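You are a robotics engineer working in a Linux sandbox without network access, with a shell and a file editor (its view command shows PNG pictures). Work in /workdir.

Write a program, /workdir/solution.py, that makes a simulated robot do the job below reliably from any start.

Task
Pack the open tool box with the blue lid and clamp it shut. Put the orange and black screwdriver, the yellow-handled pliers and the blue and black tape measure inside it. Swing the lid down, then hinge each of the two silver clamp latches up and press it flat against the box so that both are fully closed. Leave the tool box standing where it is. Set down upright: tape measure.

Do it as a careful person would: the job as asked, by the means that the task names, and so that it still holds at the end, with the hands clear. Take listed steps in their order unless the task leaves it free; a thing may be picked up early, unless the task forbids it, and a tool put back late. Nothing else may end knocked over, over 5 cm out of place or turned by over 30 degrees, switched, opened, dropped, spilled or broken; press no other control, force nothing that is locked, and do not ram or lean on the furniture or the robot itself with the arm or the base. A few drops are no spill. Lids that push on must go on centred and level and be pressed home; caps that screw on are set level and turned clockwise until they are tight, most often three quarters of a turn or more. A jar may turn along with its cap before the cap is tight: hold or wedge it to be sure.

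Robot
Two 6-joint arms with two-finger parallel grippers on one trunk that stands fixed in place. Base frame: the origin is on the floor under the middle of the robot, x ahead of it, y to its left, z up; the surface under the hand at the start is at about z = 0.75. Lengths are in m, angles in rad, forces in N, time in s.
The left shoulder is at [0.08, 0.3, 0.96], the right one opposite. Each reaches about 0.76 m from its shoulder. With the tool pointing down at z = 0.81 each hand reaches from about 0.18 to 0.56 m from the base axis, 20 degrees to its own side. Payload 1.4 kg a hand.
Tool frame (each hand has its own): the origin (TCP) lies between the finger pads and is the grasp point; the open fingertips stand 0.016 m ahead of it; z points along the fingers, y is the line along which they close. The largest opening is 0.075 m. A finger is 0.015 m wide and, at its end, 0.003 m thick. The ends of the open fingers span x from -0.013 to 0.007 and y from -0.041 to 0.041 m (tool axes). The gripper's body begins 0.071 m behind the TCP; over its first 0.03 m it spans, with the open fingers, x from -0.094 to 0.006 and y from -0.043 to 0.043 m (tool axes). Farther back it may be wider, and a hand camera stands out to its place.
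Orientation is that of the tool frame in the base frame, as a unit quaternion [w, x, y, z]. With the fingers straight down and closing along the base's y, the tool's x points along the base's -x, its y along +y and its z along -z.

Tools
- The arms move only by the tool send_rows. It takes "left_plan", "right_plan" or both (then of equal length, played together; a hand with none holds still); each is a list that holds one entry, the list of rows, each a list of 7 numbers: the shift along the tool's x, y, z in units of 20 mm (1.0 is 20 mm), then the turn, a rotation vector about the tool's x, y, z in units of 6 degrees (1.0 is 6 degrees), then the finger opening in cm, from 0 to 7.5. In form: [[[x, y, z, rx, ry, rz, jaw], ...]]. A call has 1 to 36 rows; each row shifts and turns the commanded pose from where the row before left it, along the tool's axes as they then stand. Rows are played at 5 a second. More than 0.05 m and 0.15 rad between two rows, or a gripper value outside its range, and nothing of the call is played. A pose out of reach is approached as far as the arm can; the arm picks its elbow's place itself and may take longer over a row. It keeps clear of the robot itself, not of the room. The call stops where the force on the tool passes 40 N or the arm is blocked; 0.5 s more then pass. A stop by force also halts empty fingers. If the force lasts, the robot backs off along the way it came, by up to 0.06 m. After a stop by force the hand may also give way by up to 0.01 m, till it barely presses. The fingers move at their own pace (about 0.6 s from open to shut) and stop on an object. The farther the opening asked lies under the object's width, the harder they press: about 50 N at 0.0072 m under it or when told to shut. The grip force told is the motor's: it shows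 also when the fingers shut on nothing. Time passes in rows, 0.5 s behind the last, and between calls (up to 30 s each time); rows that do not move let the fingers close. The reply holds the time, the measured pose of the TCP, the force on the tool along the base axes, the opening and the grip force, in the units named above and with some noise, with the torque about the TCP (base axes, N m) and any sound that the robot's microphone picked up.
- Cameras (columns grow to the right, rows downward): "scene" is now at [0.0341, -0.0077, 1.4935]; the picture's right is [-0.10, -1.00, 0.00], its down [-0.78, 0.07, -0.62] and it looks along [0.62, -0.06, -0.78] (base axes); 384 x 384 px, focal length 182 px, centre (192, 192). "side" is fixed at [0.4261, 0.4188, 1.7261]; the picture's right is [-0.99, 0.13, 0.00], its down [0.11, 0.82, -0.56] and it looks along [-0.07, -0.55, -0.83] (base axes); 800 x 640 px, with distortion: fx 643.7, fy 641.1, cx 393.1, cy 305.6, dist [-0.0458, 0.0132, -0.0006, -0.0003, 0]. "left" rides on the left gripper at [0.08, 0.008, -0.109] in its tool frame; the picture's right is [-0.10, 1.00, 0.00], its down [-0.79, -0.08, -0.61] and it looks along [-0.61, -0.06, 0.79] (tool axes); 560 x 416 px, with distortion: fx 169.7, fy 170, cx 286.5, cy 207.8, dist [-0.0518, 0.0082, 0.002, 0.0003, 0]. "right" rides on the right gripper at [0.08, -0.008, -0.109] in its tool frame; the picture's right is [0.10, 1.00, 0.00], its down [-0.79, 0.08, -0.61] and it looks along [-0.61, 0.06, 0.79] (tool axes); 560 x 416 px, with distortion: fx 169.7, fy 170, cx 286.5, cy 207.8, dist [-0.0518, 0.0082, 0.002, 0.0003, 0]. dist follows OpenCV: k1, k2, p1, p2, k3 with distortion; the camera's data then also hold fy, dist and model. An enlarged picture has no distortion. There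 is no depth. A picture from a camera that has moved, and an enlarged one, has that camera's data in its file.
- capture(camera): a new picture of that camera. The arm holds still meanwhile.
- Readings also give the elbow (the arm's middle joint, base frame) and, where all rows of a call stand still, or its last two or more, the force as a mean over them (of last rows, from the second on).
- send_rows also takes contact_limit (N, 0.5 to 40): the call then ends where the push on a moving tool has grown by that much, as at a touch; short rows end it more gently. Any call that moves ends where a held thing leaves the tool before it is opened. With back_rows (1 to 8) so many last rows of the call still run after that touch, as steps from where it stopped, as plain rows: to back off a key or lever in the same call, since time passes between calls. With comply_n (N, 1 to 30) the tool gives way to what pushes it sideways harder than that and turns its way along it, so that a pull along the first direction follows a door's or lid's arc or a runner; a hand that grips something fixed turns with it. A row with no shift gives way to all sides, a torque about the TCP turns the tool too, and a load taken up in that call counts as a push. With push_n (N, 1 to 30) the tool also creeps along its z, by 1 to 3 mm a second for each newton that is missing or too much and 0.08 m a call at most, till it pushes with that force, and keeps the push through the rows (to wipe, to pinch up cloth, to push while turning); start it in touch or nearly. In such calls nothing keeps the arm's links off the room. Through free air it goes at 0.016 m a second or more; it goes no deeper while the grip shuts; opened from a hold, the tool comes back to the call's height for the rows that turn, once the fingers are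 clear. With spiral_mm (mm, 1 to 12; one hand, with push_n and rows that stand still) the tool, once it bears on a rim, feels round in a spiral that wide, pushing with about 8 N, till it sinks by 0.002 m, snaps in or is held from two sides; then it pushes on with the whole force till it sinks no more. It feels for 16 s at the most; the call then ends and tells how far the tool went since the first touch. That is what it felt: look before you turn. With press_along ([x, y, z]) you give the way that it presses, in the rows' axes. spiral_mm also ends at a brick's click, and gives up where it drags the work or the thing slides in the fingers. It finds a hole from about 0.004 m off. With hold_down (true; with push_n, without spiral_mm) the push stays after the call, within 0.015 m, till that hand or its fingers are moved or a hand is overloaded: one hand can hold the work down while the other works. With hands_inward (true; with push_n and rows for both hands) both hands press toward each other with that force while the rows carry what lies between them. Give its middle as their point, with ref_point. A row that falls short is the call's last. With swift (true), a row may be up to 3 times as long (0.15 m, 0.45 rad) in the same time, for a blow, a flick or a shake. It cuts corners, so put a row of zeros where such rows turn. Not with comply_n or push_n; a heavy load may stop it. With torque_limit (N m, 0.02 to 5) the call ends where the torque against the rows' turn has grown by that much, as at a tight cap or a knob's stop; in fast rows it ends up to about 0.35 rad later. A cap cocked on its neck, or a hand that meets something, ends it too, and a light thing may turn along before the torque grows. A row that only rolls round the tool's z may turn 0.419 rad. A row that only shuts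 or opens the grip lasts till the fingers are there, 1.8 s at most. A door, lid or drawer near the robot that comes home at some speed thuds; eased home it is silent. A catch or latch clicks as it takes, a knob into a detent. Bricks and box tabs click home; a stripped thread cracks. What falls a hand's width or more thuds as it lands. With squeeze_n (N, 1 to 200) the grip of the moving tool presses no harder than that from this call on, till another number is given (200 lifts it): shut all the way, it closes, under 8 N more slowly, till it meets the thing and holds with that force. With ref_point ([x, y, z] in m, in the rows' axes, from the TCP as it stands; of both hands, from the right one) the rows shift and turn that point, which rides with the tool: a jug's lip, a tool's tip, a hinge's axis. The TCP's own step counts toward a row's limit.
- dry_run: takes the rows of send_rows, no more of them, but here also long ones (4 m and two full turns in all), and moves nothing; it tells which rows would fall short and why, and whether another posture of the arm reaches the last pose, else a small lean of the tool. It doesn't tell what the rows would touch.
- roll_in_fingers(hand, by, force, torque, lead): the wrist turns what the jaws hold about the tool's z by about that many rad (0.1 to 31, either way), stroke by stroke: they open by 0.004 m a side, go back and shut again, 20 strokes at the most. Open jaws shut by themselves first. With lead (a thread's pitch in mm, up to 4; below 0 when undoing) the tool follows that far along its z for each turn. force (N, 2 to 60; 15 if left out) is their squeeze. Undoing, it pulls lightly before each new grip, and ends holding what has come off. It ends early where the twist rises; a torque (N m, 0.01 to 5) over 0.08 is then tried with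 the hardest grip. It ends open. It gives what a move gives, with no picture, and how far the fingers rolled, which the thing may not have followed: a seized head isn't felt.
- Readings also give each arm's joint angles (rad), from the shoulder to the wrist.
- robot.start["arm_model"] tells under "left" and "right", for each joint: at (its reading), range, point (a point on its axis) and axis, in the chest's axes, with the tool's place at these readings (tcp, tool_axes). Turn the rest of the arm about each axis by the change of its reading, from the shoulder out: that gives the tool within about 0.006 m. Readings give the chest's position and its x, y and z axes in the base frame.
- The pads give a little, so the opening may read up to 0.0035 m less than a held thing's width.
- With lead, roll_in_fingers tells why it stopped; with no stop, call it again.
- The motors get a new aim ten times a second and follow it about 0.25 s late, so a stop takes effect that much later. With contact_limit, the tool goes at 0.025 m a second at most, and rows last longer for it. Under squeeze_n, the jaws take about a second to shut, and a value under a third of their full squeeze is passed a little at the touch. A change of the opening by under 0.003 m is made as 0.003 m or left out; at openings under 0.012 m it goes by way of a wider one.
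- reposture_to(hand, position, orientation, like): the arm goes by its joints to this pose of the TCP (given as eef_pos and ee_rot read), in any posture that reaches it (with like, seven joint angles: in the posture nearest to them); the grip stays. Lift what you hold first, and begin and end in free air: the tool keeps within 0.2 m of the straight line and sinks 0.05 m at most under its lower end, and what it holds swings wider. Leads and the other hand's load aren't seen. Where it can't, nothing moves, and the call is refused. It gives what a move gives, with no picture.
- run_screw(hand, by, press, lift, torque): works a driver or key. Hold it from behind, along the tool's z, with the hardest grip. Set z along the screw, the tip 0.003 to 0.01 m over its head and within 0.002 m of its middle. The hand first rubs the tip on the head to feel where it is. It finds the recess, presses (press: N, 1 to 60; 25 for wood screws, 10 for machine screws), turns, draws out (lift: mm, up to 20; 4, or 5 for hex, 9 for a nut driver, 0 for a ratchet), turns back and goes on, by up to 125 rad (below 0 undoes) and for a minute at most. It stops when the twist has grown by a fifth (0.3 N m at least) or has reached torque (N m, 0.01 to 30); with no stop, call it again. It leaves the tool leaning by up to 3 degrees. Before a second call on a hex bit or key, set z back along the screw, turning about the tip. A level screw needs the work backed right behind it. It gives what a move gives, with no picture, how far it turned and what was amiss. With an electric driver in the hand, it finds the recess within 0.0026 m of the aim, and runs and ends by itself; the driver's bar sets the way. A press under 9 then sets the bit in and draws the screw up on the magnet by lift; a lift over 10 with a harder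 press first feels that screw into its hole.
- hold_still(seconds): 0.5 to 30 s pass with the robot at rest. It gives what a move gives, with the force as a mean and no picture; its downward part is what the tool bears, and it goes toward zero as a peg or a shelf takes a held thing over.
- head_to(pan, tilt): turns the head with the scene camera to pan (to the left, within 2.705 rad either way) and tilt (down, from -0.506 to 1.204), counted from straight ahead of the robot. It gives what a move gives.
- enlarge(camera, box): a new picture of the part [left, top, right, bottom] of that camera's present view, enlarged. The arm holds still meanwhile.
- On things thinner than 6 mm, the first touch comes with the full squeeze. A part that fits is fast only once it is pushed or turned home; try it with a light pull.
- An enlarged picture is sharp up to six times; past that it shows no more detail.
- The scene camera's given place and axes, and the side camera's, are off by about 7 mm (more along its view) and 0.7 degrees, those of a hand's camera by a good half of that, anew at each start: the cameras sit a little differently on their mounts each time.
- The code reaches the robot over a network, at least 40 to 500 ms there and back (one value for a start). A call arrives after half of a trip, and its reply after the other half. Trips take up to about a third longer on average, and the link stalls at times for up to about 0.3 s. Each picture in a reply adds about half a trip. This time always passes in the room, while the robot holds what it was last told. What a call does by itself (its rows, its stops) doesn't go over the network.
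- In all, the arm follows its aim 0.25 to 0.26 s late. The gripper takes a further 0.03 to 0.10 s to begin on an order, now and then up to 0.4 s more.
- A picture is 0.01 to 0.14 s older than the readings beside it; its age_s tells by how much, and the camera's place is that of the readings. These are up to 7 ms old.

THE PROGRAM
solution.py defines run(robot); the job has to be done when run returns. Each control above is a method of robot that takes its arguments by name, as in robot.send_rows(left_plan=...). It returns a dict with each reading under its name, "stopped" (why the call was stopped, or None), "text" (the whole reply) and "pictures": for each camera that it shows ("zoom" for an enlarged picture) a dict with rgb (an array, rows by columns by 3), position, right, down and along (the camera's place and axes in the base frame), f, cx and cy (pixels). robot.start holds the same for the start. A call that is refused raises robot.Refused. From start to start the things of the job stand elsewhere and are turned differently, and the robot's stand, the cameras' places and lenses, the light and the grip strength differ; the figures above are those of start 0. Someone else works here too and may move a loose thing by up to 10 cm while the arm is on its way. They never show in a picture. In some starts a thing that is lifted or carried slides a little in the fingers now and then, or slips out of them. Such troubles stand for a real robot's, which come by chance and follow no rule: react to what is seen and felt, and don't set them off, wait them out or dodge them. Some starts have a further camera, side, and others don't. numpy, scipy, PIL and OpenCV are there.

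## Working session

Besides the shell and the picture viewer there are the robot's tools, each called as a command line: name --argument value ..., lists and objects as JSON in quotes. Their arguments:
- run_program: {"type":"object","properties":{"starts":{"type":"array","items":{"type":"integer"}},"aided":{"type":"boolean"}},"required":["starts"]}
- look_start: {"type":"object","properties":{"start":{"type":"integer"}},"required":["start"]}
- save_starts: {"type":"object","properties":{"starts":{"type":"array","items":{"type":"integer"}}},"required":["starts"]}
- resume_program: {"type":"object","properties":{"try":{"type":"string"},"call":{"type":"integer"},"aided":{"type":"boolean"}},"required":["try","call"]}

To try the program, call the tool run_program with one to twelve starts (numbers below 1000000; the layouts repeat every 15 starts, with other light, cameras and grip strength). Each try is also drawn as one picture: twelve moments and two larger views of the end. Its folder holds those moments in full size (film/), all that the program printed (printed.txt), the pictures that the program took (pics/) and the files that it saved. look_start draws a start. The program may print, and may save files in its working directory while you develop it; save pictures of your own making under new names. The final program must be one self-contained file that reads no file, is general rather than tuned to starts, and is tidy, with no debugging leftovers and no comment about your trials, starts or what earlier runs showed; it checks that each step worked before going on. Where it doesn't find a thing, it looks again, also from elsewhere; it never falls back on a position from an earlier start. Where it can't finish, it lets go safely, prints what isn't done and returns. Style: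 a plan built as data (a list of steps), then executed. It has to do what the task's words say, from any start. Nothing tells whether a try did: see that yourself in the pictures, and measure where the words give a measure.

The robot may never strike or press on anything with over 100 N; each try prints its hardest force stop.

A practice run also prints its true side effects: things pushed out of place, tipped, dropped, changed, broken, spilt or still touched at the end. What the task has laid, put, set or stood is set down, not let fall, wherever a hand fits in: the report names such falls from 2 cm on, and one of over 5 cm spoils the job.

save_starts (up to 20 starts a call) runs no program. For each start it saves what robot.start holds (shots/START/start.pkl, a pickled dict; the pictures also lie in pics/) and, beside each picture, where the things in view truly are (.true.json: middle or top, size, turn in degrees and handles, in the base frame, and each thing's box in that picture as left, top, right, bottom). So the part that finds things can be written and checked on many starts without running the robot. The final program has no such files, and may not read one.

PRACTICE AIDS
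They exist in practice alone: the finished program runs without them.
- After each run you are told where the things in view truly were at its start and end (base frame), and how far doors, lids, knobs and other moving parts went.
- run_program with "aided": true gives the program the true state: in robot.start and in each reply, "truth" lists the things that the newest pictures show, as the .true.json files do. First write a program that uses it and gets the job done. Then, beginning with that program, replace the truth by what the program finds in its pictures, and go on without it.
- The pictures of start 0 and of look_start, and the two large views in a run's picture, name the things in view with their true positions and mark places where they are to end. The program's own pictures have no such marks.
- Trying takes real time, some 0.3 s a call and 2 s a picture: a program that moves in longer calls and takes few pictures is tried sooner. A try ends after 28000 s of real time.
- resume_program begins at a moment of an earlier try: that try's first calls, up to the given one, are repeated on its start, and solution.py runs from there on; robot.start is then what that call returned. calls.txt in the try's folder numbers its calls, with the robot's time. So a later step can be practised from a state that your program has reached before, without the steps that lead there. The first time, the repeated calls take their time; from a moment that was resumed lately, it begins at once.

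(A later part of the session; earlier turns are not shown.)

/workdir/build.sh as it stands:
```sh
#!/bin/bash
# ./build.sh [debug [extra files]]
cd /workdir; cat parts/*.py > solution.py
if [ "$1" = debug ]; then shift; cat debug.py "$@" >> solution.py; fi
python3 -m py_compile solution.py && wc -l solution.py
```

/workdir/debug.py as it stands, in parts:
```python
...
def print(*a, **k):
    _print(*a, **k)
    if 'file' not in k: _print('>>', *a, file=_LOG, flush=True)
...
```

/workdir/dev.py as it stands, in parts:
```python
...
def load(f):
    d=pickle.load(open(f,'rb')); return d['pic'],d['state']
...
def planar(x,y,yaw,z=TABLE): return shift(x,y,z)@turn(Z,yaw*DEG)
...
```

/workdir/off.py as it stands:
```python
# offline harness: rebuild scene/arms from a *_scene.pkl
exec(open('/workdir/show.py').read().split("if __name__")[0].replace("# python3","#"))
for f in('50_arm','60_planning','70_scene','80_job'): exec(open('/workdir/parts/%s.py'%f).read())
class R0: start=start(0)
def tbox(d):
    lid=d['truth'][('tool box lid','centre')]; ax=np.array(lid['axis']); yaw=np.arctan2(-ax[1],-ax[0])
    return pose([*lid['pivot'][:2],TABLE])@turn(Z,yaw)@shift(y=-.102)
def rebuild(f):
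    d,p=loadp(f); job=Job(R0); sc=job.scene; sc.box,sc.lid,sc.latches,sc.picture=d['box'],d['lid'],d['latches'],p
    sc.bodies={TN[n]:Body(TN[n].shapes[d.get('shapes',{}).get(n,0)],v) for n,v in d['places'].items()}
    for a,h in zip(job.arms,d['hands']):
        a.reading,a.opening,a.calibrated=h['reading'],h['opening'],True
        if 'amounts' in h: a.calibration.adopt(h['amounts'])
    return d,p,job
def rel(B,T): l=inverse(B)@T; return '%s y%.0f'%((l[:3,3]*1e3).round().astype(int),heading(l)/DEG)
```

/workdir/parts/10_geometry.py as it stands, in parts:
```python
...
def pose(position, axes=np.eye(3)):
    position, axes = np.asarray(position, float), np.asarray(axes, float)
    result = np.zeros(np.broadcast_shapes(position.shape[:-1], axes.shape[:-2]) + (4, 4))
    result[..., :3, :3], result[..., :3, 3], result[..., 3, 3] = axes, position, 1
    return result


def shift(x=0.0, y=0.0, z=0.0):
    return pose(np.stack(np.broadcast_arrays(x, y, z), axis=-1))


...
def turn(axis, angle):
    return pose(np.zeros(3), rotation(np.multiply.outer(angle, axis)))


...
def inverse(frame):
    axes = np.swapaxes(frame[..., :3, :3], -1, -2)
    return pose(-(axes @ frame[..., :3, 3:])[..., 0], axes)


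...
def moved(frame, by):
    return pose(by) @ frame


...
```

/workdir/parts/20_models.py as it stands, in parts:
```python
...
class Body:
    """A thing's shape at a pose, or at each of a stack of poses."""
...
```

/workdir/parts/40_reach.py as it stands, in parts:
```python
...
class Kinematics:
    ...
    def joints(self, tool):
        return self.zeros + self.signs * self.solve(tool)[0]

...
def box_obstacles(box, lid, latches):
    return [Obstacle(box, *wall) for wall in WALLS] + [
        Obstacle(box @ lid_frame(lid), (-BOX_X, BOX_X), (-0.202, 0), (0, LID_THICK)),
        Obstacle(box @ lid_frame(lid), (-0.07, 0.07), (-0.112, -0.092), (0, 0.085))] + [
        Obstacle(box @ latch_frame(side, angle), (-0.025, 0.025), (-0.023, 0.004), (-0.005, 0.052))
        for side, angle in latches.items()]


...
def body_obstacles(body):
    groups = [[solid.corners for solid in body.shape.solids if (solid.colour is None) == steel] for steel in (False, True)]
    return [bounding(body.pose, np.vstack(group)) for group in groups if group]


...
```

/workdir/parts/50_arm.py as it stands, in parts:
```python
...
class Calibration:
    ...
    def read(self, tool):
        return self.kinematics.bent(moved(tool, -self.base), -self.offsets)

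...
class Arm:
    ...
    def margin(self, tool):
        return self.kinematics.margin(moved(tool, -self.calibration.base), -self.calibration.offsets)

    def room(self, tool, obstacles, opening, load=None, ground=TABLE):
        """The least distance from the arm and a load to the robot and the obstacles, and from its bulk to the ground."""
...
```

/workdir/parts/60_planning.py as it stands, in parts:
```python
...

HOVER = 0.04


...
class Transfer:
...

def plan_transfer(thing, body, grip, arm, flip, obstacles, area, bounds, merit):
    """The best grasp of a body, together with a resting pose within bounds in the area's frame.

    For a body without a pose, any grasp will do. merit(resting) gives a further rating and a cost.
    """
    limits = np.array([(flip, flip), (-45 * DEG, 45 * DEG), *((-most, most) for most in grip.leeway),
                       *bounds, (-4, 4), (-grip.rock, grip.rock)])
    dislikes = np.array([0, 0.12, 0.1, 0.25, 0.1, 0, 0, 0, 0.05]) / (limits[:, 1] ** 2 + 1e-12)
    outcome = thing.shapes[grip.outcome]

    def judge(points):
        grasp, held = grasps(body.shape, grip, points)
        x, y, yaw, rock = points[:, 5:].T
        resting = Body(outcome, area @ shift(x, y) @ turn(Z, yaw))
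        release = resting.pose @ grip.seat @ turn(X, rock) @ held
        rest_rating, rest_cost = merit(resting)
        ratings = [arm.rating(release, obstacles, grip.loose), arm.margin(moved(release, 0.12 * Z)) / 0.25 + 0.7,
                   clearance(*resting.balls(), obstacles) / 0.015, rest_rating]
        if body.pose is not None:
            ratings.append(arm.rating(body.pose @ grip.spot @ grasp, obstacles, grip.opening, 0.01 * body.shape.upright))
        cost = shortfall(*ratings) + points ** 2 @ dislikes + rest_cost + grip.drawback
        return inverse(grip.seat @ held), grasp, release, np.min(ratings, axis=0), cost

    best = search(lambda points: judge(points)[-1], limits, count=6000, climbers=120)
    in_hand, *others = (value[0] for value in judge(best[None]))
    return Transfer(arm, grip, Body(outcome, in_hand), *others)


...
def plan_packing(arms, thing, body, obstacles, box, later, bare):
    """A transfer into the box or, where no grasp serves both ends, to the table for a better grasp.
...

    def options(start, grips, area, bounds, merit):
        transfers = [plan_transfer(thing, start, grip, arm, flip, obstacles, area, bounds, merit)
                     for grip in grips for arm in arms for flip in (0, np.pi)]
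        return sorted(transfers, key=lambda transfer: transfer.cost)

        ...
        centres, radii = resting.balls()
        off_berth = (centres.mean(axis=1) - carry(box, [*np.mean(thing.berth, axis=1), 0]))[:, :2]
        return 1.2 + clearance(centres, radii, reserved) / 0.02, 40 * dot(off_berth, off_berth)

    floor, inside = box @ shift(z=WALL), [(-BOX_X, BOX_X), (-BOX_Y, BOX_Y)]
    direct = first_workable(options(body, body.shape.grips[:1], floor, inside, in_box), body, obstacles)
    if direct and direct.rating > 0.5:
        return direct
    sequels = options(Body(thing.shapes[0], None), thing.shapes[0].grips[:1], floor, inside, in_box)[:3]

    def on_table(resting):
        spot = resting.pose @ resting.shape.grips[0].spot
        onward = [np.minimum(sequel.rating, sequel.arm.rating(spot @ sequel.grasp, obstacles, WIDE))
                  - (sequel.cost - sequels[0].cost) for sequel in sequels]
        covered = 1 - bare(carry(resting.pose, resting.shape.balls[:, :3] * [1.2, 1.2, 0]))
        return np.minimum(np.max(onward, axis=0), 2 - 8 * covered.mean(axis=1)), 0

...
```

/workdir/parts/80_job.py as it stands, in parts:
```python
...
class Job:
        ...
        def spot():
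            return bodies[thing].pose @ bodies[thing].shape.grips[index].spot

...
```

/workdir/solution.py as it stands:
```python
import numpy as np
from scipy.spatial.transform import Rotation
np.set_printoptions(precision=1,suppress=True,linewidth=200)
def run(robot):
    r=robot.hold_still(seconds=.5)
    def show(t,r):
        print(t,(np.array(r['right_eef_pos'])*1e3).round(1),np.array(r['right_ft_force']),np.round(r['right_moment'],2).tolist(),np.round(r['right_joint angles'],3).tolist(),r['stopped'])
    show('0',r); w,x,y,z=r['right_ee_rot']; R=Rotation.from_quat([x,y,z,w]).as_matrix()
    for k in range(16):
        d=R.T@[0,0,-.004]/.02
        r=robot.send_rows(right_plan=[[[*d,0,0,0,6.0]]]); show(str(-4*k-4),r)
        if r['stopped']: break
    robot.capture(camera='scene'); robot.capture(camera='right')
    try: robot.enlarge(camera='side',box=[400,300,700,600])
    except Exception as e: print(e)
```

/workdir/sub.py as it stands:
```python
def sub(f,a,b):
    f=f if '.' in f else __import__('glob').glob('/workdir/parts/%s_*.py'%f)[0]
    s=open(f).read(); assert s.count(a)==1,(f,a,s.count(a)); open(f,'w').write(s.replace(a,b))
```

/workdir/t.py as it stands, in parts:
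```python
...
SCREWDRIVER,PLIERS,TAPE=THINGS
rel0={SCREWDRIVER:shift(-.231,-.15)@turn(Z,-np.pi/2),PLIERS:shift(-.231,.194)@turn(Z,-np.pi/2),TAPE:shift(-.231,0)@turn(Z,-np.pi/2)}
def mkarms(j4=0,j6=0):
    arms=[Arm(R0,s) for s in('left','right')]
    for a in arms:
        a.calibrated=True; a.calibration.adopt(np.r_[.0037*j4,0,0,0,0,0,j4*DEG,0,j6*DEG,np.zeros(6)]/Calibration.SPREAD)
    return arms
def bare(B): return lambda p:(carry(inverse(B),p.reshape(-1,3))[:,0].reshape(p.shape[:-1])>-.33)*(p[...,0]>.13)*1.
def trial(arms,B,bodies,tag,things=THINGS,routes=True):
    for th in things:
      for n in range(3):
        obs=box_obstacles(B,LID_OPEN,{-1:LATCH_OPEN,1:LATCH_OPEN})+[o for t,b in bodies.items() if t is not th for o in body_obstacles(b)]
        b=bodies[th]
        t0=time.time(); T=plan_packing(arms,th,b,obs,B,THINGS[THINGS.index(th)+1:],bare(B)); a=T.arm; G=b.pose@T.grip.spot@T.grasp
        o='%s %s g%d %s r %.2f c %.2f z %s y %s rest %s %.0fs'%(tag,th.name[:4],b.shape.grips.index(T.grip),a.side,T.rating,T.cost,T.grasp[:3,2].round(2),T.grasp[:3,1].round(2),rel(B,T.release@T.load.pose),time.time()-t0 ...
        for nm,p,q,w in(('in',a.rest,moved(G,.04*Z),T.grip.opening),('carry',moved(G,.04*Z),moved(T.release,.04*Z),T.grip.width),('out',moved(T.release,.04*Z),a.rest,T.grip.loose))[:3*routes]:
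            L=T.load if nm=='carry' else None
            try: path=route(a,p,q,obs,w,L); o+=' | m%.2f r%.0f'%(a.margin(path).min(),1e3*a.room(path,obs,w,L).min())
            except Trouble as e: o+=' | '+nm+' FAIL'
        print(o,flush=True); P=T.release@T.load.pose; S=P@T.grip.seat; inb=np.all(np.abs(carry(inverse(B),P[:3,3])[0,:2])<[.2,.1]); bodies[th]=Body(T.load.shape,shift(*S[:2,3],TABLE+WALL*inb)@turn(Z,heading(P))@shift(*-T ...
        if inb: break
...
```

```bash
cd /workdir && export OMP_NUM_THREADS=1 OPENBLAS_NUM_THREADS=1; python3 - <<'E'
import sys; sys.path.insert(0,'/workdir')
from sub import sub
sub('60',"def plan_transfer(thing, body, grip, arm, flip, obstacles, area, bounds, merit):","def plan_transfer(thing, body, grip, arm, stance, obstacles, area, bounds, merit):")
sub('60',"    For a body without a pose, any grasp will do. merit","    stance: bounds of the hand's flip and tilt. For a body without a pose, any grasp will do.\n    merit")
sub('60','''    limits = np.array([(flip, flip), (-45 * DEG, 45 * DEG), *((-most, most) for most in grip.leeway),
                       *bounds, (-4, 4), (-grip.rock, grip.rock)])
    dislikes = np.array([0, 0.12, 0.1, 0.25, 0.1, 0, 0, 0, 0.05]) / (limits[:, 1] ** 2 + 1e-12)
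''','''    limits = [*stance, *((-most, most) for most in grip.leeway), *bounds, (-4, 4), (-grip.rock, grip.rock)]
    dislikes = np.array([0, 0.12, 0.1, 0.25, 0.1, 0, 0, 0, 0.05]) / (np.array([1, TILT, *grip.leeway, 1, 1, 1, grip.rock]) ** 2 + 1e-12)
''')
sub('60',"HOVER = 0.04\n","HOVER, TILT = 0.04, 45 * DEG\n")
sub('60','''    def options(start, grips, area, bounds, merit):
        transfers = [plan_transfer(thing, start, grip, arm, flip, obstacles, area, bounds, merit)
                     for grip in grips for arm in arms for flip in (0, np.pi)]''','''    def options(start, grips, area, bounds, merit, tilts=((-TILT, TILT),)):
        transfers = [plan_transfer(thing, start, grip, arm, [(flip, flip), tilt], obstacles, area, bounds, merit)
                     for grip in grips for arm in arms for flip in (0, np.pi) for tilt in tilts]''')
sub('60',"thing.shapes[0].grips[:1], floor, inside, in_box)[:3]","thing.shapes[0].grips[:1], floor, inside, in_box,\n                      TILT * np.array([(-1, -0.5), (-0.25, 0.25), (0.5, 1)]))[:8]")
E
cat > t8.py <<'E'
from t import *
import t as TT
old=TT.plan_packing.__globals__['plan_transfer']
def new(thing, body, grip, arm, flip, obstacles, area, bounds, merit):
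    T=old(thing, body, grip, arm, flip, obstacles, area, bounds, merit)
    if T.rating>-.1:
        G=None if body.pose is None else body.pose@grip.spot@T.grasp; rest=T.release@T.load.pose
        print('  ','box' if area[2,3]>.752 else 'tab','free' if G is None else '',body.shape.grips.index(grip),arm.side,'%.0f'%flip[0][0],'tilt %.2f'%T.grasp[0,2],'r %.2f c %.2f'%(T.rating,T.cost),'rest',rel(B,rest),'relz',(inverse(B)@T.release)[:3,2].round(2),'m %.2f room %.0f up %.2f'%(arm.margin(T.release),1e3*arm.room(T.release,obstacles,grip.loose),arm.margin(moved(T.release,.12*Z))),
          '' if G is None else '| pick m %.2f room %.0f'%(arm.margin(G),1e3*arm.room(G,obstacles,grip.opening)), arm.kinematics.joints(T.release).round(2))
    return T
TT.plan_packing.__globals__['plan_transfer']=new
for arg in sys.argv[1:]:
    s,j4=(list(map(int,arg.split(':')))+[0])[:2]; B=planar(*LAY[s],-45)
    b={t:Body(t.shapes[0],B@r) for t,r in rel0.items()}; b[SCREWDRIVER]=Body(SCREWDRIVER.shapes[0],B@shift(.08,.05,.004)@turn(Z,np.pi))
    obs=box_obstacles(B,LID_OPEN,{-1:LATCH_OPEN,1:LATCH_OPEN})+[o for t,x in b.items() if t is not PLIERS for o in body_obstacles(x)]
    t0=time.time(); print(arg); T=plan_packing(mkarms(j4),PLIERS,b[PLIERS],obs,B,[TAPE],bare(B)); print('chosen',T.arm.side,T.rating,T.cost,time.time()-t0)
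E
(python3 t8.py 6 6:5 > /tmp/a.txt 2>&1 &  python3 t8.py 0 6:-5 > /tmp/b.txt 2>&1; wait); cat /tmp/a.txt /tmp/b.txt | grep -v free | cut -c1-200; grep free /tmp/a.txt | head -12
```

```text
6
   box  0 left 3 tilt 0.20 r 0.14 c 4.21 rest [-47 -83   4] y-86 relz [ 0.4  -0.17 -0.9 ] m 0.35 room 3 up 0.16 | pick m 0.42 room 9 [0.81 1.16 0.99 0.57 1.41 1.66]
   tab  0 left 0 tilt 0.55 r 0.11 c 2.66 rest [-118 -228    0] y-49 relz [ 0.53 -0.26 -0.8 ] m 0.76 room 10 up 0.53 | pick m 0.03 room 3 [ 1.24  0.98  1.34  0.19  1.57 -0.48]
   tab  0 left 3 tilt 0.12 r 0.39 c 2.49 rest [-258 -130    0] y134 relz [-0.05  0.11 -0.99] m 0.53 room 6 up 0.16 | pick m 0.48 room 11 [ 1.19  1.    1.23  1.    1.65 -0.39]
   tab  1 left 0 tilt 0.46 r 0.72 c 1.52 rest [-129 -216   -1] y-49 relz [ 0.38 -0.28 -0.88] m 0.64 room 13 up 0.38 | pick m 0.18 room 11 [ 1.2   0.99  1.25  0.43  1.47 -0.08]
   tab  1 left 3 tilt 0.44 r 0.27 c 2.31 rest [ -35 -313    3] y-103 relz [ 0.38 -0.4  -0.83] m 0.07 room 5 up 0.07 | pick m 0.61 room 24 [1.13 1.31 0.8  0.5  1.32 1.99]
   tab  1 right 3 tilt -0.58 r 0.71 c 1.43 rest [  52 -238    0] y-136 relz [ 0.53  0.44 -0.72] m 0.35 room 32 up 0.53 | pick m 0.18 room 11 [-0.01  0.35  2.7  -0.67  1.63 -0.49]
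   tab  2 left 0 tilt 0.42 r -0.03 c 3.12 rest [-161 -240   -2] y-14 relz [ 0.4  -0.17 -0.9 ] m 0.74 room 15 up 0.47 | pick m -0.00 room -0 [ 1.22  0.95  1.32  0.42  1.59 -0.16]
   tab  2 left 3 tilt -0.22 r 0.37 c 1.81 rest [-223 -149    2] y143 relz [-0.07 -0.31 -0.95] m 0.51 room 16 up 0.20 | pick m 1.08 room 26 [ 1.13  1.02  1.14  0.94  1.25 -0.6 ]
   tab  2 right 3 tilt -0.64 r 0.57 c 1.60 rest [  33 -267   -1] y-74 relz [ 0.29  0.68 -0.67] m 0.35 room 21 up 0.53 | pick m 0.21 room 9 [-0.43  0.35  2.7  -0.56  1.   -1.13]
chosen right 0.7070643291049139 1.4293130028438603 16.119317054748535
6:5
   box  0 left 0 tilt 0.59 r 0.03 c 2.66 rest [  6 -27   4] y17 relz [ 0.65 -0.13 -0.75] m 0.28 room 17 up 0.10 | pick m 0.01 room 9 [0.76 1.31 0.72 0.4  1.43 0.46]
   box  0 left 3 tilt 0.18 r 0.20 c 3.48 rest [-42 -84   4] y-90 relz [ 0.38 -0.17 -0.91] m 0.35 room 4 up 0.14 | pick m 0.59 room 17 [0.82 1.23 0.83 0.68 1.41 1.6 ]
   tab  0 left 0 tilt 0.56 r 0.11 c 2.57 rest [-129 -236    0] y-45 relz [ 0.47 -0.32 -0.82] m 0.78 room 12 up 0.54 | pick m 0.03 room 5 [ 1.22  0.98  1.31  0.25  1.48 -0.37]
   tab  0 left 3 tilt 0.32 r 0.41 c 2.32 rest [ -53 -237    0] y37 relz [ 0.43 -0.04 -0.9 ] m 0.10 room 6 up 0.02 | pick m 0.25 room 11 [ 1.28  1.32  0.7   0.69  1.74 -1.99]
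   tab  1 left 0 tilt 0.47 r 0.57 c 1.58 rest [-128 -230   -3] y-51 relz [ 0.32 -0.37 -0.87] m 0.68 room 13 up 0.42 | pick m 0.14 room 15 [ 1.18  1.01  1.22  0.45  1.35 -0.07]
   tab  1 left 3 tilt 0.46 r 0.32 c 2.39 rest [ -61 -320   -1] y-107 relz [ 0.24 -0.44 -0.87] m 0.08 room 5 up 0.04 | pick m 0.68 room 23 [1.13 1.37 0.65 0.72 1.23 1.95]
   tab  1 right 3 tilt -0.54 r 0.79 c 1.26 rest [ 116 -276   -1] y-103 relz [ 0.18  0.62 -0.76] m 0.54 room 39 up 0.68 | pick m 0.20 room 12 [-0.48  0.39  2.45 -0.13  1.   -1.34]
   tab  2 left 0 tilt 0.40 r -0.04 c 3.11 rest [-166 -226   -5] y-22 relz [ 0.41 -0.13 -0.9 ] m 0.92 room 17 up 0.64 | pick m -0.01 room -1 [ 1.22  0.91  1.41  0.38  1.63 -0.32]
   tab  2 left 3 tilt 0.32 r 0.51 c 1.82 rest [ -44 -308   -6] y-68 relz [ 0.54 -0.31 -0.78] m 0.13 room 8 up 0.08 | pick m 0.60 room 28 [1.13 1.4  0.66 0.42 1.46 1.91]
   tab  2 right 3 tilt -0.64 r 0.57 c 1.61 rest [  84 -320   -1] y162 relz [ 0.39 -0.63 -0.67] m 0.70 room 21 up 0.70 | pick m 0.31 room 8 [-0.23  0.59  2.12  0.44  2.41  1.06]
chosen right 0.7891799321061876 1.2613770860840272 15.825129508972168
0
   tab  0 left 0 tilt 0.55 r 0.18 c 1.94 rest [-183 -208    0] y-51 relz [ 0.47 -0.34 -0.81] m 0.90 room 23 up 0.66 | pick m 0.05 room 3 [ 1.17  0.92  1.44  0.18  1.43 -0.52]
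   tab  0 left 3 tilt 0.03 r 0.88 c 0.50 rest [-258 -133    0] y141 relz [ 0.13  0.2  -0.97] m 0.45 room 22 up 0.19 | pick m 0.22 room 13 [ 1.2   1.07  1.09  0.95  1.81 -0.27]
   tab  1 left 0 tilt 0.42 r 0.78 c 1.07 rest [-184 -218   -5] y-52 relz [ 0.27 -0.37 -0.89] m 0.59 room 22 up 0.33 | pick m 0.19 room 12 [ 1.15  1.01  1.21  0.52  1.32 -0.12]
   tab  1 left 3 tilt -0.19 r 1.15 c 0.56 rest [-258 -168   -4] y123 relz [ 0.22 -0.04 -0.97] m 0.46 room 21 up 0.19 | pick m 0.54 room 20 [ 1.16  1.05  1.09  0.78  1.61 -0.3 ]
   tab  1 right 3 tilt -0.56 r 0.78 c 1.31 rest [  48 -296    0] y-124 relz [ 0.43  0.52 -0.74] m 0.38 room 35 up 0.57 | pick m 0.20 room 12 [-0.39  0.33  2.68 -0.55  1.25 -0.93]
   tab  2 left 0 tilt 0.27 r 0.16 c 2.44 rest [-236 -183    2] y-42 relz [ 0.39 -0.16 -0.9 ] m 1.16 room 20 up 0.86 | pick m 0.04 room 2 [ 1.15  0.8   1.61  0.29  1.56 -0.75]
   tab  2 left 3 tilt -0.18 r 1.15 c 0.52 rest [-260 -139    1] y143 relz [-0.04 -0.24 -0.97] m 0.46 room 23 up 0.17 | pick m 0.54 room 21 [ 1.13  1.04  1.09  0.96  1.33 -0.61]
   tab  2 right 3 tilt -0.63 r 0.56 c 1.61 rest [  37 -219   -1] y-94 relz [ 0.53  0.52 -0.67] m 0.54 room 21 up 0.67 | pick m 0.26 room 8 [-0.24  0.49  2.52 -0.69  1.4  -0.7 ]
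chosen left 0.8766079703878198 0.49673817876332593 15.541560173034668
6:-5
   box  0 left 3 tilt 0.20 r 0.10 c 4.28 rest [-47 -83   4] y-84 relz [ 0.41 -0.16 -0.9 ] m 0.27 room 4 up 0.08 | pick m 0.23 room 12 [0.82 1.14 1.04 0.53 1.43 1.71]
   tab  0 left 0 tilt 0.55 r -0.01 c 2.83 rest [-121 -229    0] y-48 relz [ 0.52 -0.27 -0.81] m 0.67 room 11 up 0.45 | pick m -0.00 room 1 [ 1.23  0.99  1.32  0.2   1.55 -0.46]
   tab  0 left 3 tilt 0.04 r 0.41 c 2.63 rest [-238 -133    0] y144 relz [ 0.1   0.21 -0.97] m 0.53 room 8 up 0.16 | pick m 0.35 room 8 [ 1.22  0.99  1.25  0.9   1.81 -0.18]
   tab  1 left 0 tilt 0.40 r 0.56 c 1.89 rest [-136 -215   -6] y-51 relz [ 0.33 -0.28 -0.9 ] m 0.56 room 14 up 0.29 | pick m 0.14 room 16 [ 1.2   0.99  1.24  0.49  1.45 -0.12]
   tab  1 left 3 tilt -0.05 r 0.15 c 2.28 rest [-250 -146   -6] y115 relz [ 0.14  0.06 -0.99] m 0.54 room 15 up 0.21 | pick m 0.67 room 22 [ 1.21  0.99  1.22  0.83  1.68 -0.41]
   tab  1 right 3 tilt -0.58 r 0.50 c 1.72 rest [ 113 -279   -4] y-180 relz [ 0.66  0.06 -0.75] m 0.77 room 25 up 0.93 | pick m 0.12 room 7 [-0.19  0.46  2.37 -0.34  1.9   0.08]
   tab  2 left 0 tilt 0.39 r -0.00 c 3.10 rest [-157 -234   -4] y-17 relz [ 0.41 -0.1  -0.9 ] m 0.67 room 15 up 0.41 | pick m -0.00 room 0 [ 1.23  0.95  1.32  0.44  1.66 -0.23]
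   tab  2 left 3 tilt -0.25 r 0.48 c 1.80 rest [-230 -146    0] y141 relz [-0.08 -0.35 -0.93] m 0.51 room 13 up 0.12 | pick m 0.98 room 21 [ 1.12  0.98  1.23  0.89  1.21 -0.63]
   tab  2 right 3 tilt -0.66 r 0.55 c 1.71 rest [  50 -277    3] y-180 relz [ 0.62 -0.38 -0.69] m 0.69 room 19 up 0.77 | pick m 0.14 room 8 [-0.08  0.41  2.45 -0.03  2.34  0.8 ]
chosen right 0.55353480730997 1.7069691247018826 15.727224111557007
   box free 0 left 0 tilt 0.70 r 1.23 c 0.35 rest [ 10 -29   4] y11 relz [ 0.73 -0.1  -0.68] m 0.33 room 18 up 0.17  [0.78 1.22 0.95 0.15 1.47 0.36]
   box free 0 left 0 tilt -0.18 r -0.08 c 4.21 rest [-66 -68   4] y90 relz [ 0.33 -0.18 -0.93] m 0.34 room 4 up 0.12  [0.78 1.16 0.96 0.68 1.38 1.56]
   box free 0 left 3 tilt 0.49 r 0.18 c 3.83 rest [-52 -84   4] y-89 relz [ 0.34 -0.48 -0.81] m 0.20 room 3 up 0.07  [0.73 1.31 0.8  0.66 1.05 1.53]
   box free 0 left 3 tilt 0.15 r 0.16 c 3.57 rest [-55 -84   4] y-91 relz [ 0.37 -0.17 -0.91] m 0.34 room 4 up 0.13  [0.82 1.16 0.97 0.61 1.42 1.58]
   box free 0 left 3 tilt -0.70 r 1.21 c 0.25 rest [ 10 -24   4] y-174 relz [ 0.72 -0.07 -0.69] m 0.32 room 18 up 0.15  [0.8  1.21 0.94 0.18 1.51 0.24]
   box free 0 right 0 tilt 0.58 r 1.22 c 0.20 rest [  8 -15   4] y8 relz [ 0.58  0.04 -0.81] m 0.99 room 18 up 0.75  [0.4  0.79 1.64 0.41 2.12 0.94]
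   box free 0 right 0 tilt -0.01 r 1.21 c 0.13 rest [  1 -17   4] y167 relz [ 0.01  0.02 -1.  ] m 0.31 room 18 up 0.31  [ 0.37  0.87  1.44  0.81  1.57 -1.75]
   box free 0 right 0 tilt -0.39 r 1.02 c 0.24 rest [ 16 -14   4] y168 relz [ 0.43  0.11 -0.9 ] m 0.39 room 15 up 0.39  [ 0.49  0.8   1.74  0.35  1.95 -1.67]
   box free 0 right 3 tilt 0.38 r 1.02 c 0.33 rest [ 11 -12   4] y-9 relz [ 0.4   0.11 -0.91] m 0.33 room 15 up 0.33  [ 0.48  0.8   1.74  0.37  1.93 -1.73]
   box free 0 right 3 tilt -0.19 r 0.93 c 0.29 rest [  5 -31   4] y179 relz [ 0.18 -0.13 -0.97] m 0.54 room 14 up 0.15  [0.26 0.99 1.18 0.99 1.8  1.06]
   box free 0 right 3 tilt -0.51 r 1.29 c 0.14 rest [  4 -18   4] y179 relz [ 0.51 -0.04 -0.86] m 0.93 room 19 up 0.55  [0.39 0.82 1.53 0.61 2.07 1.13]
   box free 0 left 0 tilt 0.69 r 1.25 c 0.24 rest [  9 -24   4] y-2 relz [ 0.69 -0.09 -0.72] m 0.33 room 19 up 0.16  [0.8  1.27 0.81 0.3  1.49 0.06]
```

```bash
cd /workdir && ./build.sh debug && python3 -c "import ast;ast.parse(open('solution.py').read())" && python3 -m pyflakes solution.py 2>/dev/null | head
```

```text
1569 solution.py
```

run_program --starts '[6,7,12,8,9,10]' --aided true

```text
start 6: the program ran to its end; ended at 469 s after 192 calls; force stops 0; side effects: none; picture: runs/022_start6/film.png
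truly, at the start (base frame, m): cross screwdriver middle [0.212, -0.141, 0.765], turned -135.0 degrees; tool box top [0.516, -0.163, 0.754], turned -45.0 degrees; pliers middle [0.489, 0.146, 0.758], turned -135.0 degrees; tape measure middle [0.353, 0.001, 0.783], turned -135.0 degrees; tool box lid middle [0.636, -0.043, 0.965], turned to 105.0 degrees (shut 0.0, open 105.0); left tool box latch middle [0.341, -0.179, 0.832], turned to 90.0 degrees (shut 0.0, open 90.0); right tool box latch middle [0.5, -0.337, 0.832], turned to 90.0 degrees (shut 0.0, open 90.0); tool box middle [0.513, -0.166, 0.811], turned -45.0 degrees; violet test lamp middle [0.425, -0.546, 0.792], turned 97.0 degrees; test lamp switch middle [0.393, -0.55, 0.779], turned to 7.0 degrees (shut -7.0, open 7.0); tracker power switch middle [0.315, -0.668, 0.8], turned to -7.0 degrees (shut -7.0, open 7.0); violet test lamp cord middle [0.145, -0.615, 0.756]; log key middle [0.279, -0.704, 0.798], slid to -0.0 (shut 0.0, open 0.005)
truly, at the end (base frame, m): cross screwdriver middle [0.604, -0.176, 0.769], turned 122.0 degrees; tool box top [0.516, -0.163, 0.754], turned -45.0 degrees; pliers middle [0.254, -0.107, 0.758], turned 89.0 degrees; tape measure middle [0.353, 0.001, 0.783], turned -135.0 degrees; tool box lid middle [0.636, -0.043, 0.965], turned to 105.0 degrees (shut 0.0, open 105.0); left tool box latch middle [0.342, -0.179, 0.832], turned to 90.0 degrees (shut 0.0, open 90.0); right tool box latch middle [0.5, -0.337, 0.832], turned to 90.0 degrees (shut 0.0, open 90.0); violet test lamp cord middle [0.145, -0.615, 0.756]; tracker power switch middle [0.315, -0.668, 0.8], turned to -7.0 degrees (shut -7.0, open 7.0); test lamp switch middle [0.393, -0.55, 0.779], turned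 to 7.0 degrees (shut -7.0, open 7.0); log key middle [0.279, -0.704, 0.798], slid to -0.0 (shut 0.0, open 0.005); violet test lamp plug middle [-0.05, -0.743, 0.825], turned 135.0 degrees; calibration key middle [0.244, -0.739, 0.798], slid to -0.0 (shut 0.0, open 0.005); violet test lamp middle [0.425, -0.546, 0.792], turned 97.0 degrees; record key middle [0.209, -0.774, 0.798], slid to -0.0 (shut 0.0, open 0.005); marker tracker plug middle [0.032, -0.824, 0.825], turned 135.0 degrees
truly, parts that move: tool box lid turns from 0 (shut) to 105 (open) degrees: 105 at the start, 105 to 105 on the way, 105 at the end; left tool box latch turns from 0 (shut) to 90 (open) degrees: 90 at the start, 90 to 90 on the way, 90 at the end; right tool box latch turns from 0 (shut) to 90 (open) degrees: 90 at the start, 90 to 90 on the way, 90 at the end; test lamp switch turns from -7 (shut) to 7 (open) degrees: 7 at the start, 7 to 7 on the way, 7 at the end; tracker power switch turns from -7 (shut) to 7 (open) degrees: -7 at the start, -7 to -7 on the way, -7 at the end; log key slides from 0 (shut) to 5 (open) mm: -0 at the start, -0 to -0 on the way, -0 at the end; calibration key slides from 0 (shut) to 5 (open) mm: -0 at the start, -0 to -0 on the way, -0 at the end; record key slides from 0 (shut) to 5 (open) mm: -0 at the start, -0 to -0 on the way, -0 at the end
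While trying to put the pliers in the box: the fingers do not get down beside the pliers.
While trying to put the pliers in the box: the fingers do not get down beside the pliers.
While trying to put the pliers in the box: the fingers do not get down beside the pliers.
While trying to put the pliers in the box: the hand does not find the pliers in the place expected.
While trying to put the pliers in the box: the hand does not find the pliers in the place expected.
Not done: put the pliers in the box; put the tape measure in the box; swing the lid down; hinge the left latch up; press the left latch flat; hinge the right latch up; press the right latch flat.

start 7: the program ran to its end; ended at 583 s after 304 calls; force stops 0; side effects: none; picture: runs/022_start7/film.png
truly, at the start (base frame, m): cross screwdriver middle [0.283, -0.071, 0.765], turned -135.0 degrees; tool box top [0.587, -0.092, 0.754], turned -45.0 degrees; pliers middle [0.56, 0.217, 0.758], turned -135.0 degrees; tape measure middle [0.424, 0.071, 0.783], turned -135.0 degrees; tool box lid middle [0.706, 0.028, 0.965], turned to 105.0 degrees (shut 0.0, open 105.0); left tool box latch middle [0.412, -0.108, 0.832], turned to 90.0 degrees (shut 0.0, open 90.0); right tool box latch middle [0.571, -0.267, 0.832], turned to 90.0 degrees (shut 0.0, open 90.0); test lamp switch middle [0.464, -0.479, 0.779], turned to 7.0 degrees (shut -7.0, open 7.0); violet test lamp middle [0.495, -0.475, 0.792], turned 97.0 degrees; tool box middle [0.584, -0.095, 0.811], turned -45.0 degrees; tracker power switch middle [0.386, -0.598, 0.8], turned to -7.0 degrees (shut -7.0, open 7.0); violet test lamp cord middle [0.216, -0.544, 0.756]; record key middle [0.279, -0.704, 0.798], slid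 to -0.0 (shut 0.0, open 0.005)
truly, at the end (base frame, m): cross screwdriver middle [0.667, -0.091, 0.769], turned 131.0 degrees; tool box top [0.584, -0.092, 0.754], turned -46.0 degrees; pliers middle [0.612, -0.113, 0.762], turned 136.0 degrees; tape measure middle [0.481, -0.031, 0.787], turned -147.0 degrees; tool box lid middle [0.582, -0.094, 0.915], turned to -0.0 degrees (shut 0.0, open 105.0); left tool box latch middle [0.424, -0.092, 0.871], turned to 0.0 degrees (shut 0.0, open 90.0); right tool box latch middle [0.581, -0.252, 0.871], turned to 0.0 degrees (shut 0.0, open 90.0); test lamp switch middle [0.464, -0.479, 0.779], turned to 7.0 degrees (shut -7.0, open 7.0); violet test lamp middle [0.495, -0.475, 0.792], turned 97.0 degrees; tracker power switch middle [0.386, -0.598, 0.8], turned to -7.0 degrees (shut -7.0, open 7.0); log key middle [0.35, -0.633, 0.798], slid to -0.0 (shut 0.0, open 0.005); violet test lamp cord middle [0.216, -0.544, 0.756]; calibration key middle [0.315, -0.668, 0.798], slid to -0.0 (shut 0.0, open 0.005); record key middle [0.279, -0.704, 0.798], slid to -0.0 (shut 0.0, open 0.005); tool box middle [0.581, -0.095, 0.811], turned -46.0 degrees; blue marker box middle [0.598, -0.697, 0.784], turned -147.0 degrees
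truly, parts that move: tool box lid turns from 0 (shut) to 105 (open) degrees: 105 at the start, -0 to 105 on the way, -0 at the end; left tool box latch turns from 0 (shut) to 90 (open) degrees: 90 at the start, -0 to 90 on the way, 0 at the end; right tool box latch turns from 0 (shut) to 90 (open) degrees: 90 at the start, -0 to 90 on the way, 0 at the end; test lamp switch turns from -7 (shut) to 7 (open) degrees: 7 at the start, 7 to 7 on the way, 7 at the end; tracker power switch turns from -7 (shut) to 7 (open) degrees: -7 at the start, -7 to -7 on the way, -7 at the end; record key slides from 0 (shut) to 5 (open) mm: -0 at the start, -0 to -0 on the way, -0 at the end; calibration key slides from 0 (shut) to 5 (open) mm: -0 at the start, -0 to -0 on the way, -0 at the end; mailer box lid turns from 0 (shut) to 125 (open) degrees: -0 at the start, -0 to -0 on the way, -0 at the end
The tool box is packed and clamped shut.

start 12: the program ran to its end; ended at 658 s after 315 calls; force stops 0; side effects: none; picture: runs/022_start12/film.png
truly, at the start (base frame, m): cross screwdriver middle [0.318, -0.035, 0.765], turned -135.0 degrees; tool box top [0.622, -0.057, 0.754], turned -45.0 degrees; pliers middle [0.595, 0.252, 0.758], turned -135.0 degrees; tape measure middle [0.459, 0.107, 0.783], turned -135.0 degrees; tool box lid middle [0.742, 0.063, 0.965], turned to 105.0 degrees (shut 0.0, open 105.0); left tool box latch middle [0.448, -0.073, 0.832], turned to 90.0 degrees (shut 0.0, open 90.0); right tool box latch middle [0.606, -0.231, 0.832], turned to 90.0 degrees (shut 0.0, open 90.0); test lamp switch middle [0.499, -0.444, 0.779], turned to 7.0 degrees (shut -7.0, open 7.0); violet test lamp middle [0.531, -0.44, 0.792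], turned 97.0 degrees; tracker power switch middle [0.421, -0.562, 0.8], turned to -7.0 degrees (shut -7.0, open 7.0); violet test lamp cord middle [0.251, -0.509, 0.756]; log key middle [0.385, -0.598, 0.798], slid to -0.0 (shut 0.0, open 0.005); tool box middle [0.619, -0.06, 0.811], turned -45.0 degrees; record key middle [0.315, -0.668, 0.798], slid to -0.0 (shut 0.0, open 0.005); blue marker box middle [0.633, -0.661, 0.784], turned -147.0 degrees
truly, at the end (base frame, m): cross screwdriver middle [0.652, -0.019, 0.769], turned 131.0 degrees; tool box top [0.624, -0.058, 0.754], turned -46.0 degrees; pliers middle [0.622, -0.074, 0.762], turned 141.0 degrees; tape measure middle [0.545, 0.033, 0.787], turned 136.0 degrees; tool box lid middle [0.622, -0.06, 0.915], turned to -0.0 degrees (shut 0.0, open 105.0); left tool box latch middle [0.464, -0.058, 0.871], turned to 0.0 degrees (shut 0.0, open 90.0); right tool box latch middle [0.621, -0.218, 0.871], turned to 0.0 degrees (shut 0.0, open 90.0); test lamp switch middle [0.499, -0.444, 0.779], turned to 7.0 degrees (shut -7.0, open 7.0); tracker power switch middle [0.421, -0.562, 0.8], turned to -7.0 degrees (shut -7.0, open 7.0); violet test lamp cord middle [0.251, -0.509, 0.756]; violet test lamp middle [0.531, -0.44, 0.792], turned 97.0 degrees; log key middle [0.385, -0.598, 0.798], slid to -0.0 (shut 0.0, open 0.005); calibration key middle [0.35, -0.633, 0.798], slid to -0.0 (shut 0.0, open 0.005); record key middle [0.315, -0.668, 0.798], slid to -0.0 (shut 0.0, open 0.005); violet test lamp plug middle [0.056, -0.636, 0.825], turned 135.0 degrees; marker tracker cord middle [0.195, -0.697, 0.762]
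truly, parts that move: tool box lid turns from 0 (shut) to 105 (open) degrees: 105 at the start, -0 to 105 on the way, -0 at the end; left tool box latch turns from 0 (shut) to 90 (open) degrees: 90 at the start, -0 to 90 on the way, 0 at the end; right tool box latch turns from 0 (shut) to 90 (open) degrees: 90 at the start, -0 to 90 on the way, 0 at the end; test lamp switch turns from -7 (shut) to 7 (open) degrees: 7 at the start, 7 to 7 on the way, 7 at the end; tracker power switch turns from -7 (shut) to 7 (open) degrees: -7 at the start, -7 to -7 on the way, -7 at the end; log key slides from 0 (shut) to 5 (open) mm: -0 at the start, -0 to -0 on the way, -0 at the end; record key slides from 0 (shut) to 5 (open) mm: -0 at the start, -0 to -0 on the way, -0 at the end; calibration key slides from 0 (shut) to 5 (open) mm: -0 at the start, -0 to -0 on the way, -0 at the end
While trying to put the pliers in the box: the hand does not find the pliers in the place expected.
The tool box is packed and clamped shut.

start 8: the program ran to its end; ended at 673 s after 360 calls; force stops 0; side effects: none; picture: runs/022_start8/film.png
truly, at the start (base frame, m): cross screwdriver middle [0.283, -0.071, 0.765], turned -135.0 degrees; tool box top [0.587, -0.092, 0.754], turned -45.0 degrees; pliers middle [0.56, 0.217, 0.758], turned -135.0 degrees; tape measure middle [0.424, 0.071, 0.783], turned -135.0 degrees; tool box lid middle [0.706, 0.028, 0.965], turned to 105.0 degrees (shut 0.0, open 105.0); left tool box latch middle [0.412, -0.108, 0.832], turned to 90.0 degrees (shut 0.0, open 90.0); right tool box latch middle [0.571, -0.267, 0.832], turned to 90.0 degrees (shut 0.0, open 90.0); test lamp switch middle [0.464, -0.479, 0.779], turned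 to 7.0 degrees (shut -7.0, open 7.0); violet test lamp middle [0.495, -0.475, 0.792], turned 97.0 degrees; tool box middle [0.584, -0.095, 0.811], turned -45.0 degrees; tracker power switch middle [0.386, -0.598, 0.8], turned to -7.0 degrees (shut -7.0, open 7.0); violet test lamp cord middle [0.216, -0.544, 0.756]; log key middle [0.35, -0.633, 0.798], slid to -0.0 (shut 0.0, open 0.005); calibration key middle [0.315, -0.668, 0.798], slid to -0.0 (shut 0.0, open 0.005); record key middle [0.279, -0.704, 0.798], slid to -0.0 (shut 0.0, open 0.005)
truly, at the end (base frame, m): cross screwdriver middle [0.661, -0.102, 0.769], turned 138.0 degrees; tool box top [0.585, -0.092, 0.754], turned -46.0 degrees; pliers middle [0.587, -0.127, 0.762], turned -41.0 degrees; tape measure middle [0.479, -0.026, 0.787], turned -137.0 degrees; tool box lid middle [0.583, -0.094, 0.915], turned to -0.0 degrees (shut 0.0, open 105.0); left tool box latch middle [0.425, -0.092, 0.871], turned to 0.0 degrees (shut 0.0, open 90.0); right tool box latch middle [0.582, -0.252, 0.871], turned to 0.0 degrees (shut 0.0, open 90.0); test lamp switch middle [0.464, -0.479, 0.779], turned to 7.0 degrees (shut -7.0, open 7.0); violet test lamp middle [0.495, -0.475, 0.792], turned 97.0 degrees; tracker power switch middle [0.386, -0.598, 0.8], turned to -7.0 degrees (shut -7.0, open 7.0); log key middle [0.35, -0.633, 0.798], slid to -0.0 (shut 0.0, open 0.005); violet test lamp cord middle [0.216, -0.544, 0.756]; calibration key middle [0.315, -0.668, 0.798], slid to -0.0 (shut 0.0, open 0.005); record key middle [0.279, -0.704, 0.798], slid to -0.0 (shut 0.0, open 0.005); tool box middle [0.581, -0.095, 0.811], turned -46.0 degrees; blue marker box middle [0.598, -0.697, 0.784], turned -147.0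 degrees
truly, parts that move: tool box lid turns from 0 (shut) to 105 (open) degrees: 105 at the start, -0 to 105 on the way, -0 at the end; left tool box latch turns from 0 (shut) to 90 (open) degrees: 90 at the start, -0 to 90 on the way, 0 at the end; right tool box latch turns from 0 (shut) to 90 (open) degrees: 90 at the start, -0 to 90 on the way, 0 at the end; test lamp switch turns from -7 (shut) to 7 (open) degrees: 7 at the start, 7 to 7 on the way, 7 at the end; tracker power switch turns from -7 (shut) to 7 (open) degrees: -7 at the start, -7 to -7 on the way, -7 at the end; log key slides from 0 (shut) to 5 (open) mm: -0 at the start, -0 to -0 on the way, -0 at the end; calibration key slides from 0 (shut) to 5 (open) mm: -0 at the start, -0 to -0 on the way, -0 at the end; record key slides from 0 (shut) to 5 (open) mm: -0 at the start, -0 to -0 on the way, -0 at the end
While trying to put the pliers in the box: something is in the way of the pliers.
The tool box is packed and clamped shut.

start 9: the program ran to its end; ended at 631 s after 348 calls; force stops 0; side effects: none; picture: runs/022_start9/film.png
truly, at the start (base frame, m): cross screwdriver middle [0.283, -0.071, 0.765], turned -135.0 degrees; tool box top [0.587, -0.092, 0.754], turned -45.0 degrees; pliers middle [0.56, 0.217, 0.758], turned -135.0 degrees; tape measure middle [0.424, 0.071, 0.783], turned -135.0 degrees; tool box lid middle [0.706, 0.028, 0.965], turned to 105.0 degrees (shut 0.0, open 105.0); left tool box latch middle [0.412, -0.108, 0.832], turned to 90.0 degrees (shut 0.0, open 90.0); right tool box latch middle [0.571, -0.267, 0.832], turned to 90.0 degrees (shut 0.0, open 90.0); test lamp switch middle [0.464, -0.479, 0.779], turned to 7.0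 degrees (shut -7.0, open 7.0); violet test lamp middle [0.495, -0.475, 0.792], turned 97.0 degrees; tool box middle [0.584, -0.095, 0.811], turned -45.0 degrees; tracker power switch middle [0.386, -0.598, 0.8], turned to -7.0 degrees (shut -7.0, open 7.0); violet test lamp cord middle [0.216, -0.544, 0.756]; log key middle [0.35, -0.633, 0.798], slid to -0.0 (shut 0.0, open 0.005); calibration key middle [0.315, -0.668, 0.798], slid to -0.0 (shut 0.0, open 0.005); record key middle [0.279, -0.704, 0.798], slid to -0.0 (shut 0.0, open 0.005)
truly, at the end (base frame, m): cross screwdriver middle [0.685, -0.092, 0.769], turned 128.0 degrees; tool box top [0.59, -0.095, 0.754], turned -45.0 degrees; pliers middle [0.628, -0.122, 0.762], turned 134.0 degrees; tape measure middle [0.484, -0.032, 0.787], turned -141.0 degrees; tool box lid middle [0.588, -0.097, 0.915], turned to -0.0 degrees (shut 0.0, open 105.0); left tool box latch middle [0.43, -0.096, 0.871], turned to 0.0 degrees (shut 0.0, open 90.0); right tool box latch middle [0.589, -0.255, 0.871], turned to 0.0 degrees (shut 0.0, open 90.0); test lamp switch middle [0.464, -0.479, 0.779], turned to 7.0 degrees (shut -7.0, open 7.0); violet test lamp middle [0.495, -0.475, 0.792], turned 97.0 degrees; tracker power switch middle [0.386, -0.598, 0.8], turned to -7.0 degrees (shut -7.0, open 7.0); log key middle [0.35, -0.633, 0.798], slid to -0.0 (shut 0.0, open 0.005); violet test lamp cord middle [0.216, -0.544, 0.756]; calibration key middle [0.315, -0.668, 0.798], slid to -0.0 (shut 0.0, open 0.005); record key middle [0.279, -0.704, 0.798], slid to -0.0 (shut 0.0, open 0.005); tool box middle [0.587, -0.098, 0.811], turned -45.0 degrees; blue marker box middle [0.598, -0.697, 0.784], turned -147.0 degrees
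truly, parts that move: tool box lid turns from 0 (shut) to 105 (open) degrees: 105 at the start, -0 to 105 on the way, -0 at the end; left tool box latch turns from 0 (shut) to 90 (open) degrees: 90 at the start, -0 to 90 on the way, 0 at the end; right tool box latch turns from 0 (shut) to 90 (open) degrees: 90 at the start, -0 to 90 on the way, 0 at the end; test lamp switch turns from -7 (shut) to 7 (open) degrees: 7 at the start, 7 to 7 on the way, 7 at the end; tracker power switch turns from -7 (shut) to 7 (open) degrees: -7 at the start, -7 to -7 on the way, -7 at the end; log key slides from 0 (shut) to 5 (open) mm: -0 at the start, -0 to -0 on the way, -0 at the end; calibration key slides from 0 (shut) to 5 (open) mm: -0 at the start, -0 to -0 on the way, -0 at the end; record key slides from 0 (shut) to 5 (open) mm: -0 at the start, -0 to -0 on the way, -0 at the end
While trying to put the pliers in the box: something is in the way of the pliers.
The tool box is packed and clamped shut.

start 10: the program ran to its end; ended at 662 s after 352 calls; force stops 0; side effects: none; picture: runs/022_start10/film.png
truly, at the start (base frame, m): cross screwdriver middle [0.283, -0.071, 0.765], turned -135.0 degrees; tool box top [0.587, -0.092, 0.754], turned -45.0 degrees; pliers middle [0.56, 0.217, 0.758], turned -135.0 degrees; tape measure middle [0.424, 0.071, 0.783], turned -135.0 degrees; tool box lid middle [0.706, 0.028, 0.965], turned to 105.0 degrees (shut 0.0, open 105.0); left tool box latch middle [0.412, -0.108, 0.832], turned to 90.0 degrees (shut 0.0, open 90.0); right tool box latch middle [0.571, -0.267, 0.832], turned to 90.0 degrees (shut 0.0, open 90.0); test lamp switch middle [0.464, -0.479, 0.779], turned to 7.0 degrees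 (shut -7.0, open 7.0); violet test lamp middle [0.495, -0.475, 0.792], turned 97.0 degrees; tool box middle [0.584, -0.095, 0.811], turned -45.0 degrees; tracker power switch middle [0.386, -0.598, 0.8], turned to -7.0 degrees (shut -7.0, open 7.0); violet test lamp cord middle [0.216, -0.544, 0.756]
truly, at the end (base frame, m): cross screwdriver middle [0.662, -0.096, 0.769], turned 124.0 degrees; tool box top [0.585, -0.093, 0.754], turned -46.0 degrees; pliers middle [0.601, -0.105, 0.762], turned 127.0 degrees; tape measure middle [0.479, -0.026, 0.787], turned -141.0 degrees; tool box lid middle [0.583, -0.095, 0.915], turned to -0.0 degrees (shut 0.0, open 105.0); left tool box latch middle [0.425, -0.093, 0.871], turned to 0.0 degrees (shut 0.0, open 90.0); right tool box latch middle [0.582, -0.253, 0.871], turned to 0.0 degrees (shut 0.0, open 90.0); test lamp switch middle [0.464, -0.479, 0.779], turned to 7.0 degrees (shut -7.0, open 7.0); violet test lamp middle [0.495, -0.475, 0.792], turned 97.0 degrees; tracker power switch middle [0.386, -0.598, 0.8], turned to -7.0 degrees (shut -7.0, open 7.0); violet test lamp cord middle [0.216, -0.544, 0.756]; log key middle [0.35, -0.633, 0.798], slid to -0.0 (shut 0.0, open 0.005); calibration key middle [0.315, -0.668, 0.798], slid to -0.0 (shut 0.0, open 0.005); record key middle [0.279, -0.704, 0.798], slid to -0.0 (shut 0.0, open 0.005); tool box middle [0.582, -0.096, 0.811], turned -46.0 degrees; violet test lamp plug middle [0.021, -0.672, 0.825], turned 135.0 degrees
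truly, parts that move: tool box lid turns from 0 (shut) to 105 (open) degrees: 105 at the start, -0 to 105 on the way, -0 at the end; left tool box latch turns from 0 (shut) to 90 (open) degrees: 90 at the start, -0 to 90 on the way, 0 at the end; right tool box latch turns from 0 (shut) to 90 (open) degrees: 90 at the start, -0 to 90 on the way, 0 at the end; test lamp switch turns from -7 (shut) to 7 (open) degrees: 7 at the start, 7 to 7 on the way, 7 at the end; tracker power switch turns from -7 (shut) to 7 (open) degrees: -7 at the start, -7 to -7 on the way, -7 at the end; mailer box lid turns from 0 (shut) to 125 (open) degrees: -0 at the start, -0 to -0 on the way, -0 at the end; log key slides from 0 (shut) to 5 (open) mm: -0 at the start, -0 to -0 on the way, -0 at the end; calibration key slides from 0 (shut) to 5 (open) mm: -0 at the start, -0 to -0 on the way, -0 at the end
While trying to put the pliers in the box: the hand does not find the pliers in the place expected.
The tool box is packed and clamped shut.
```

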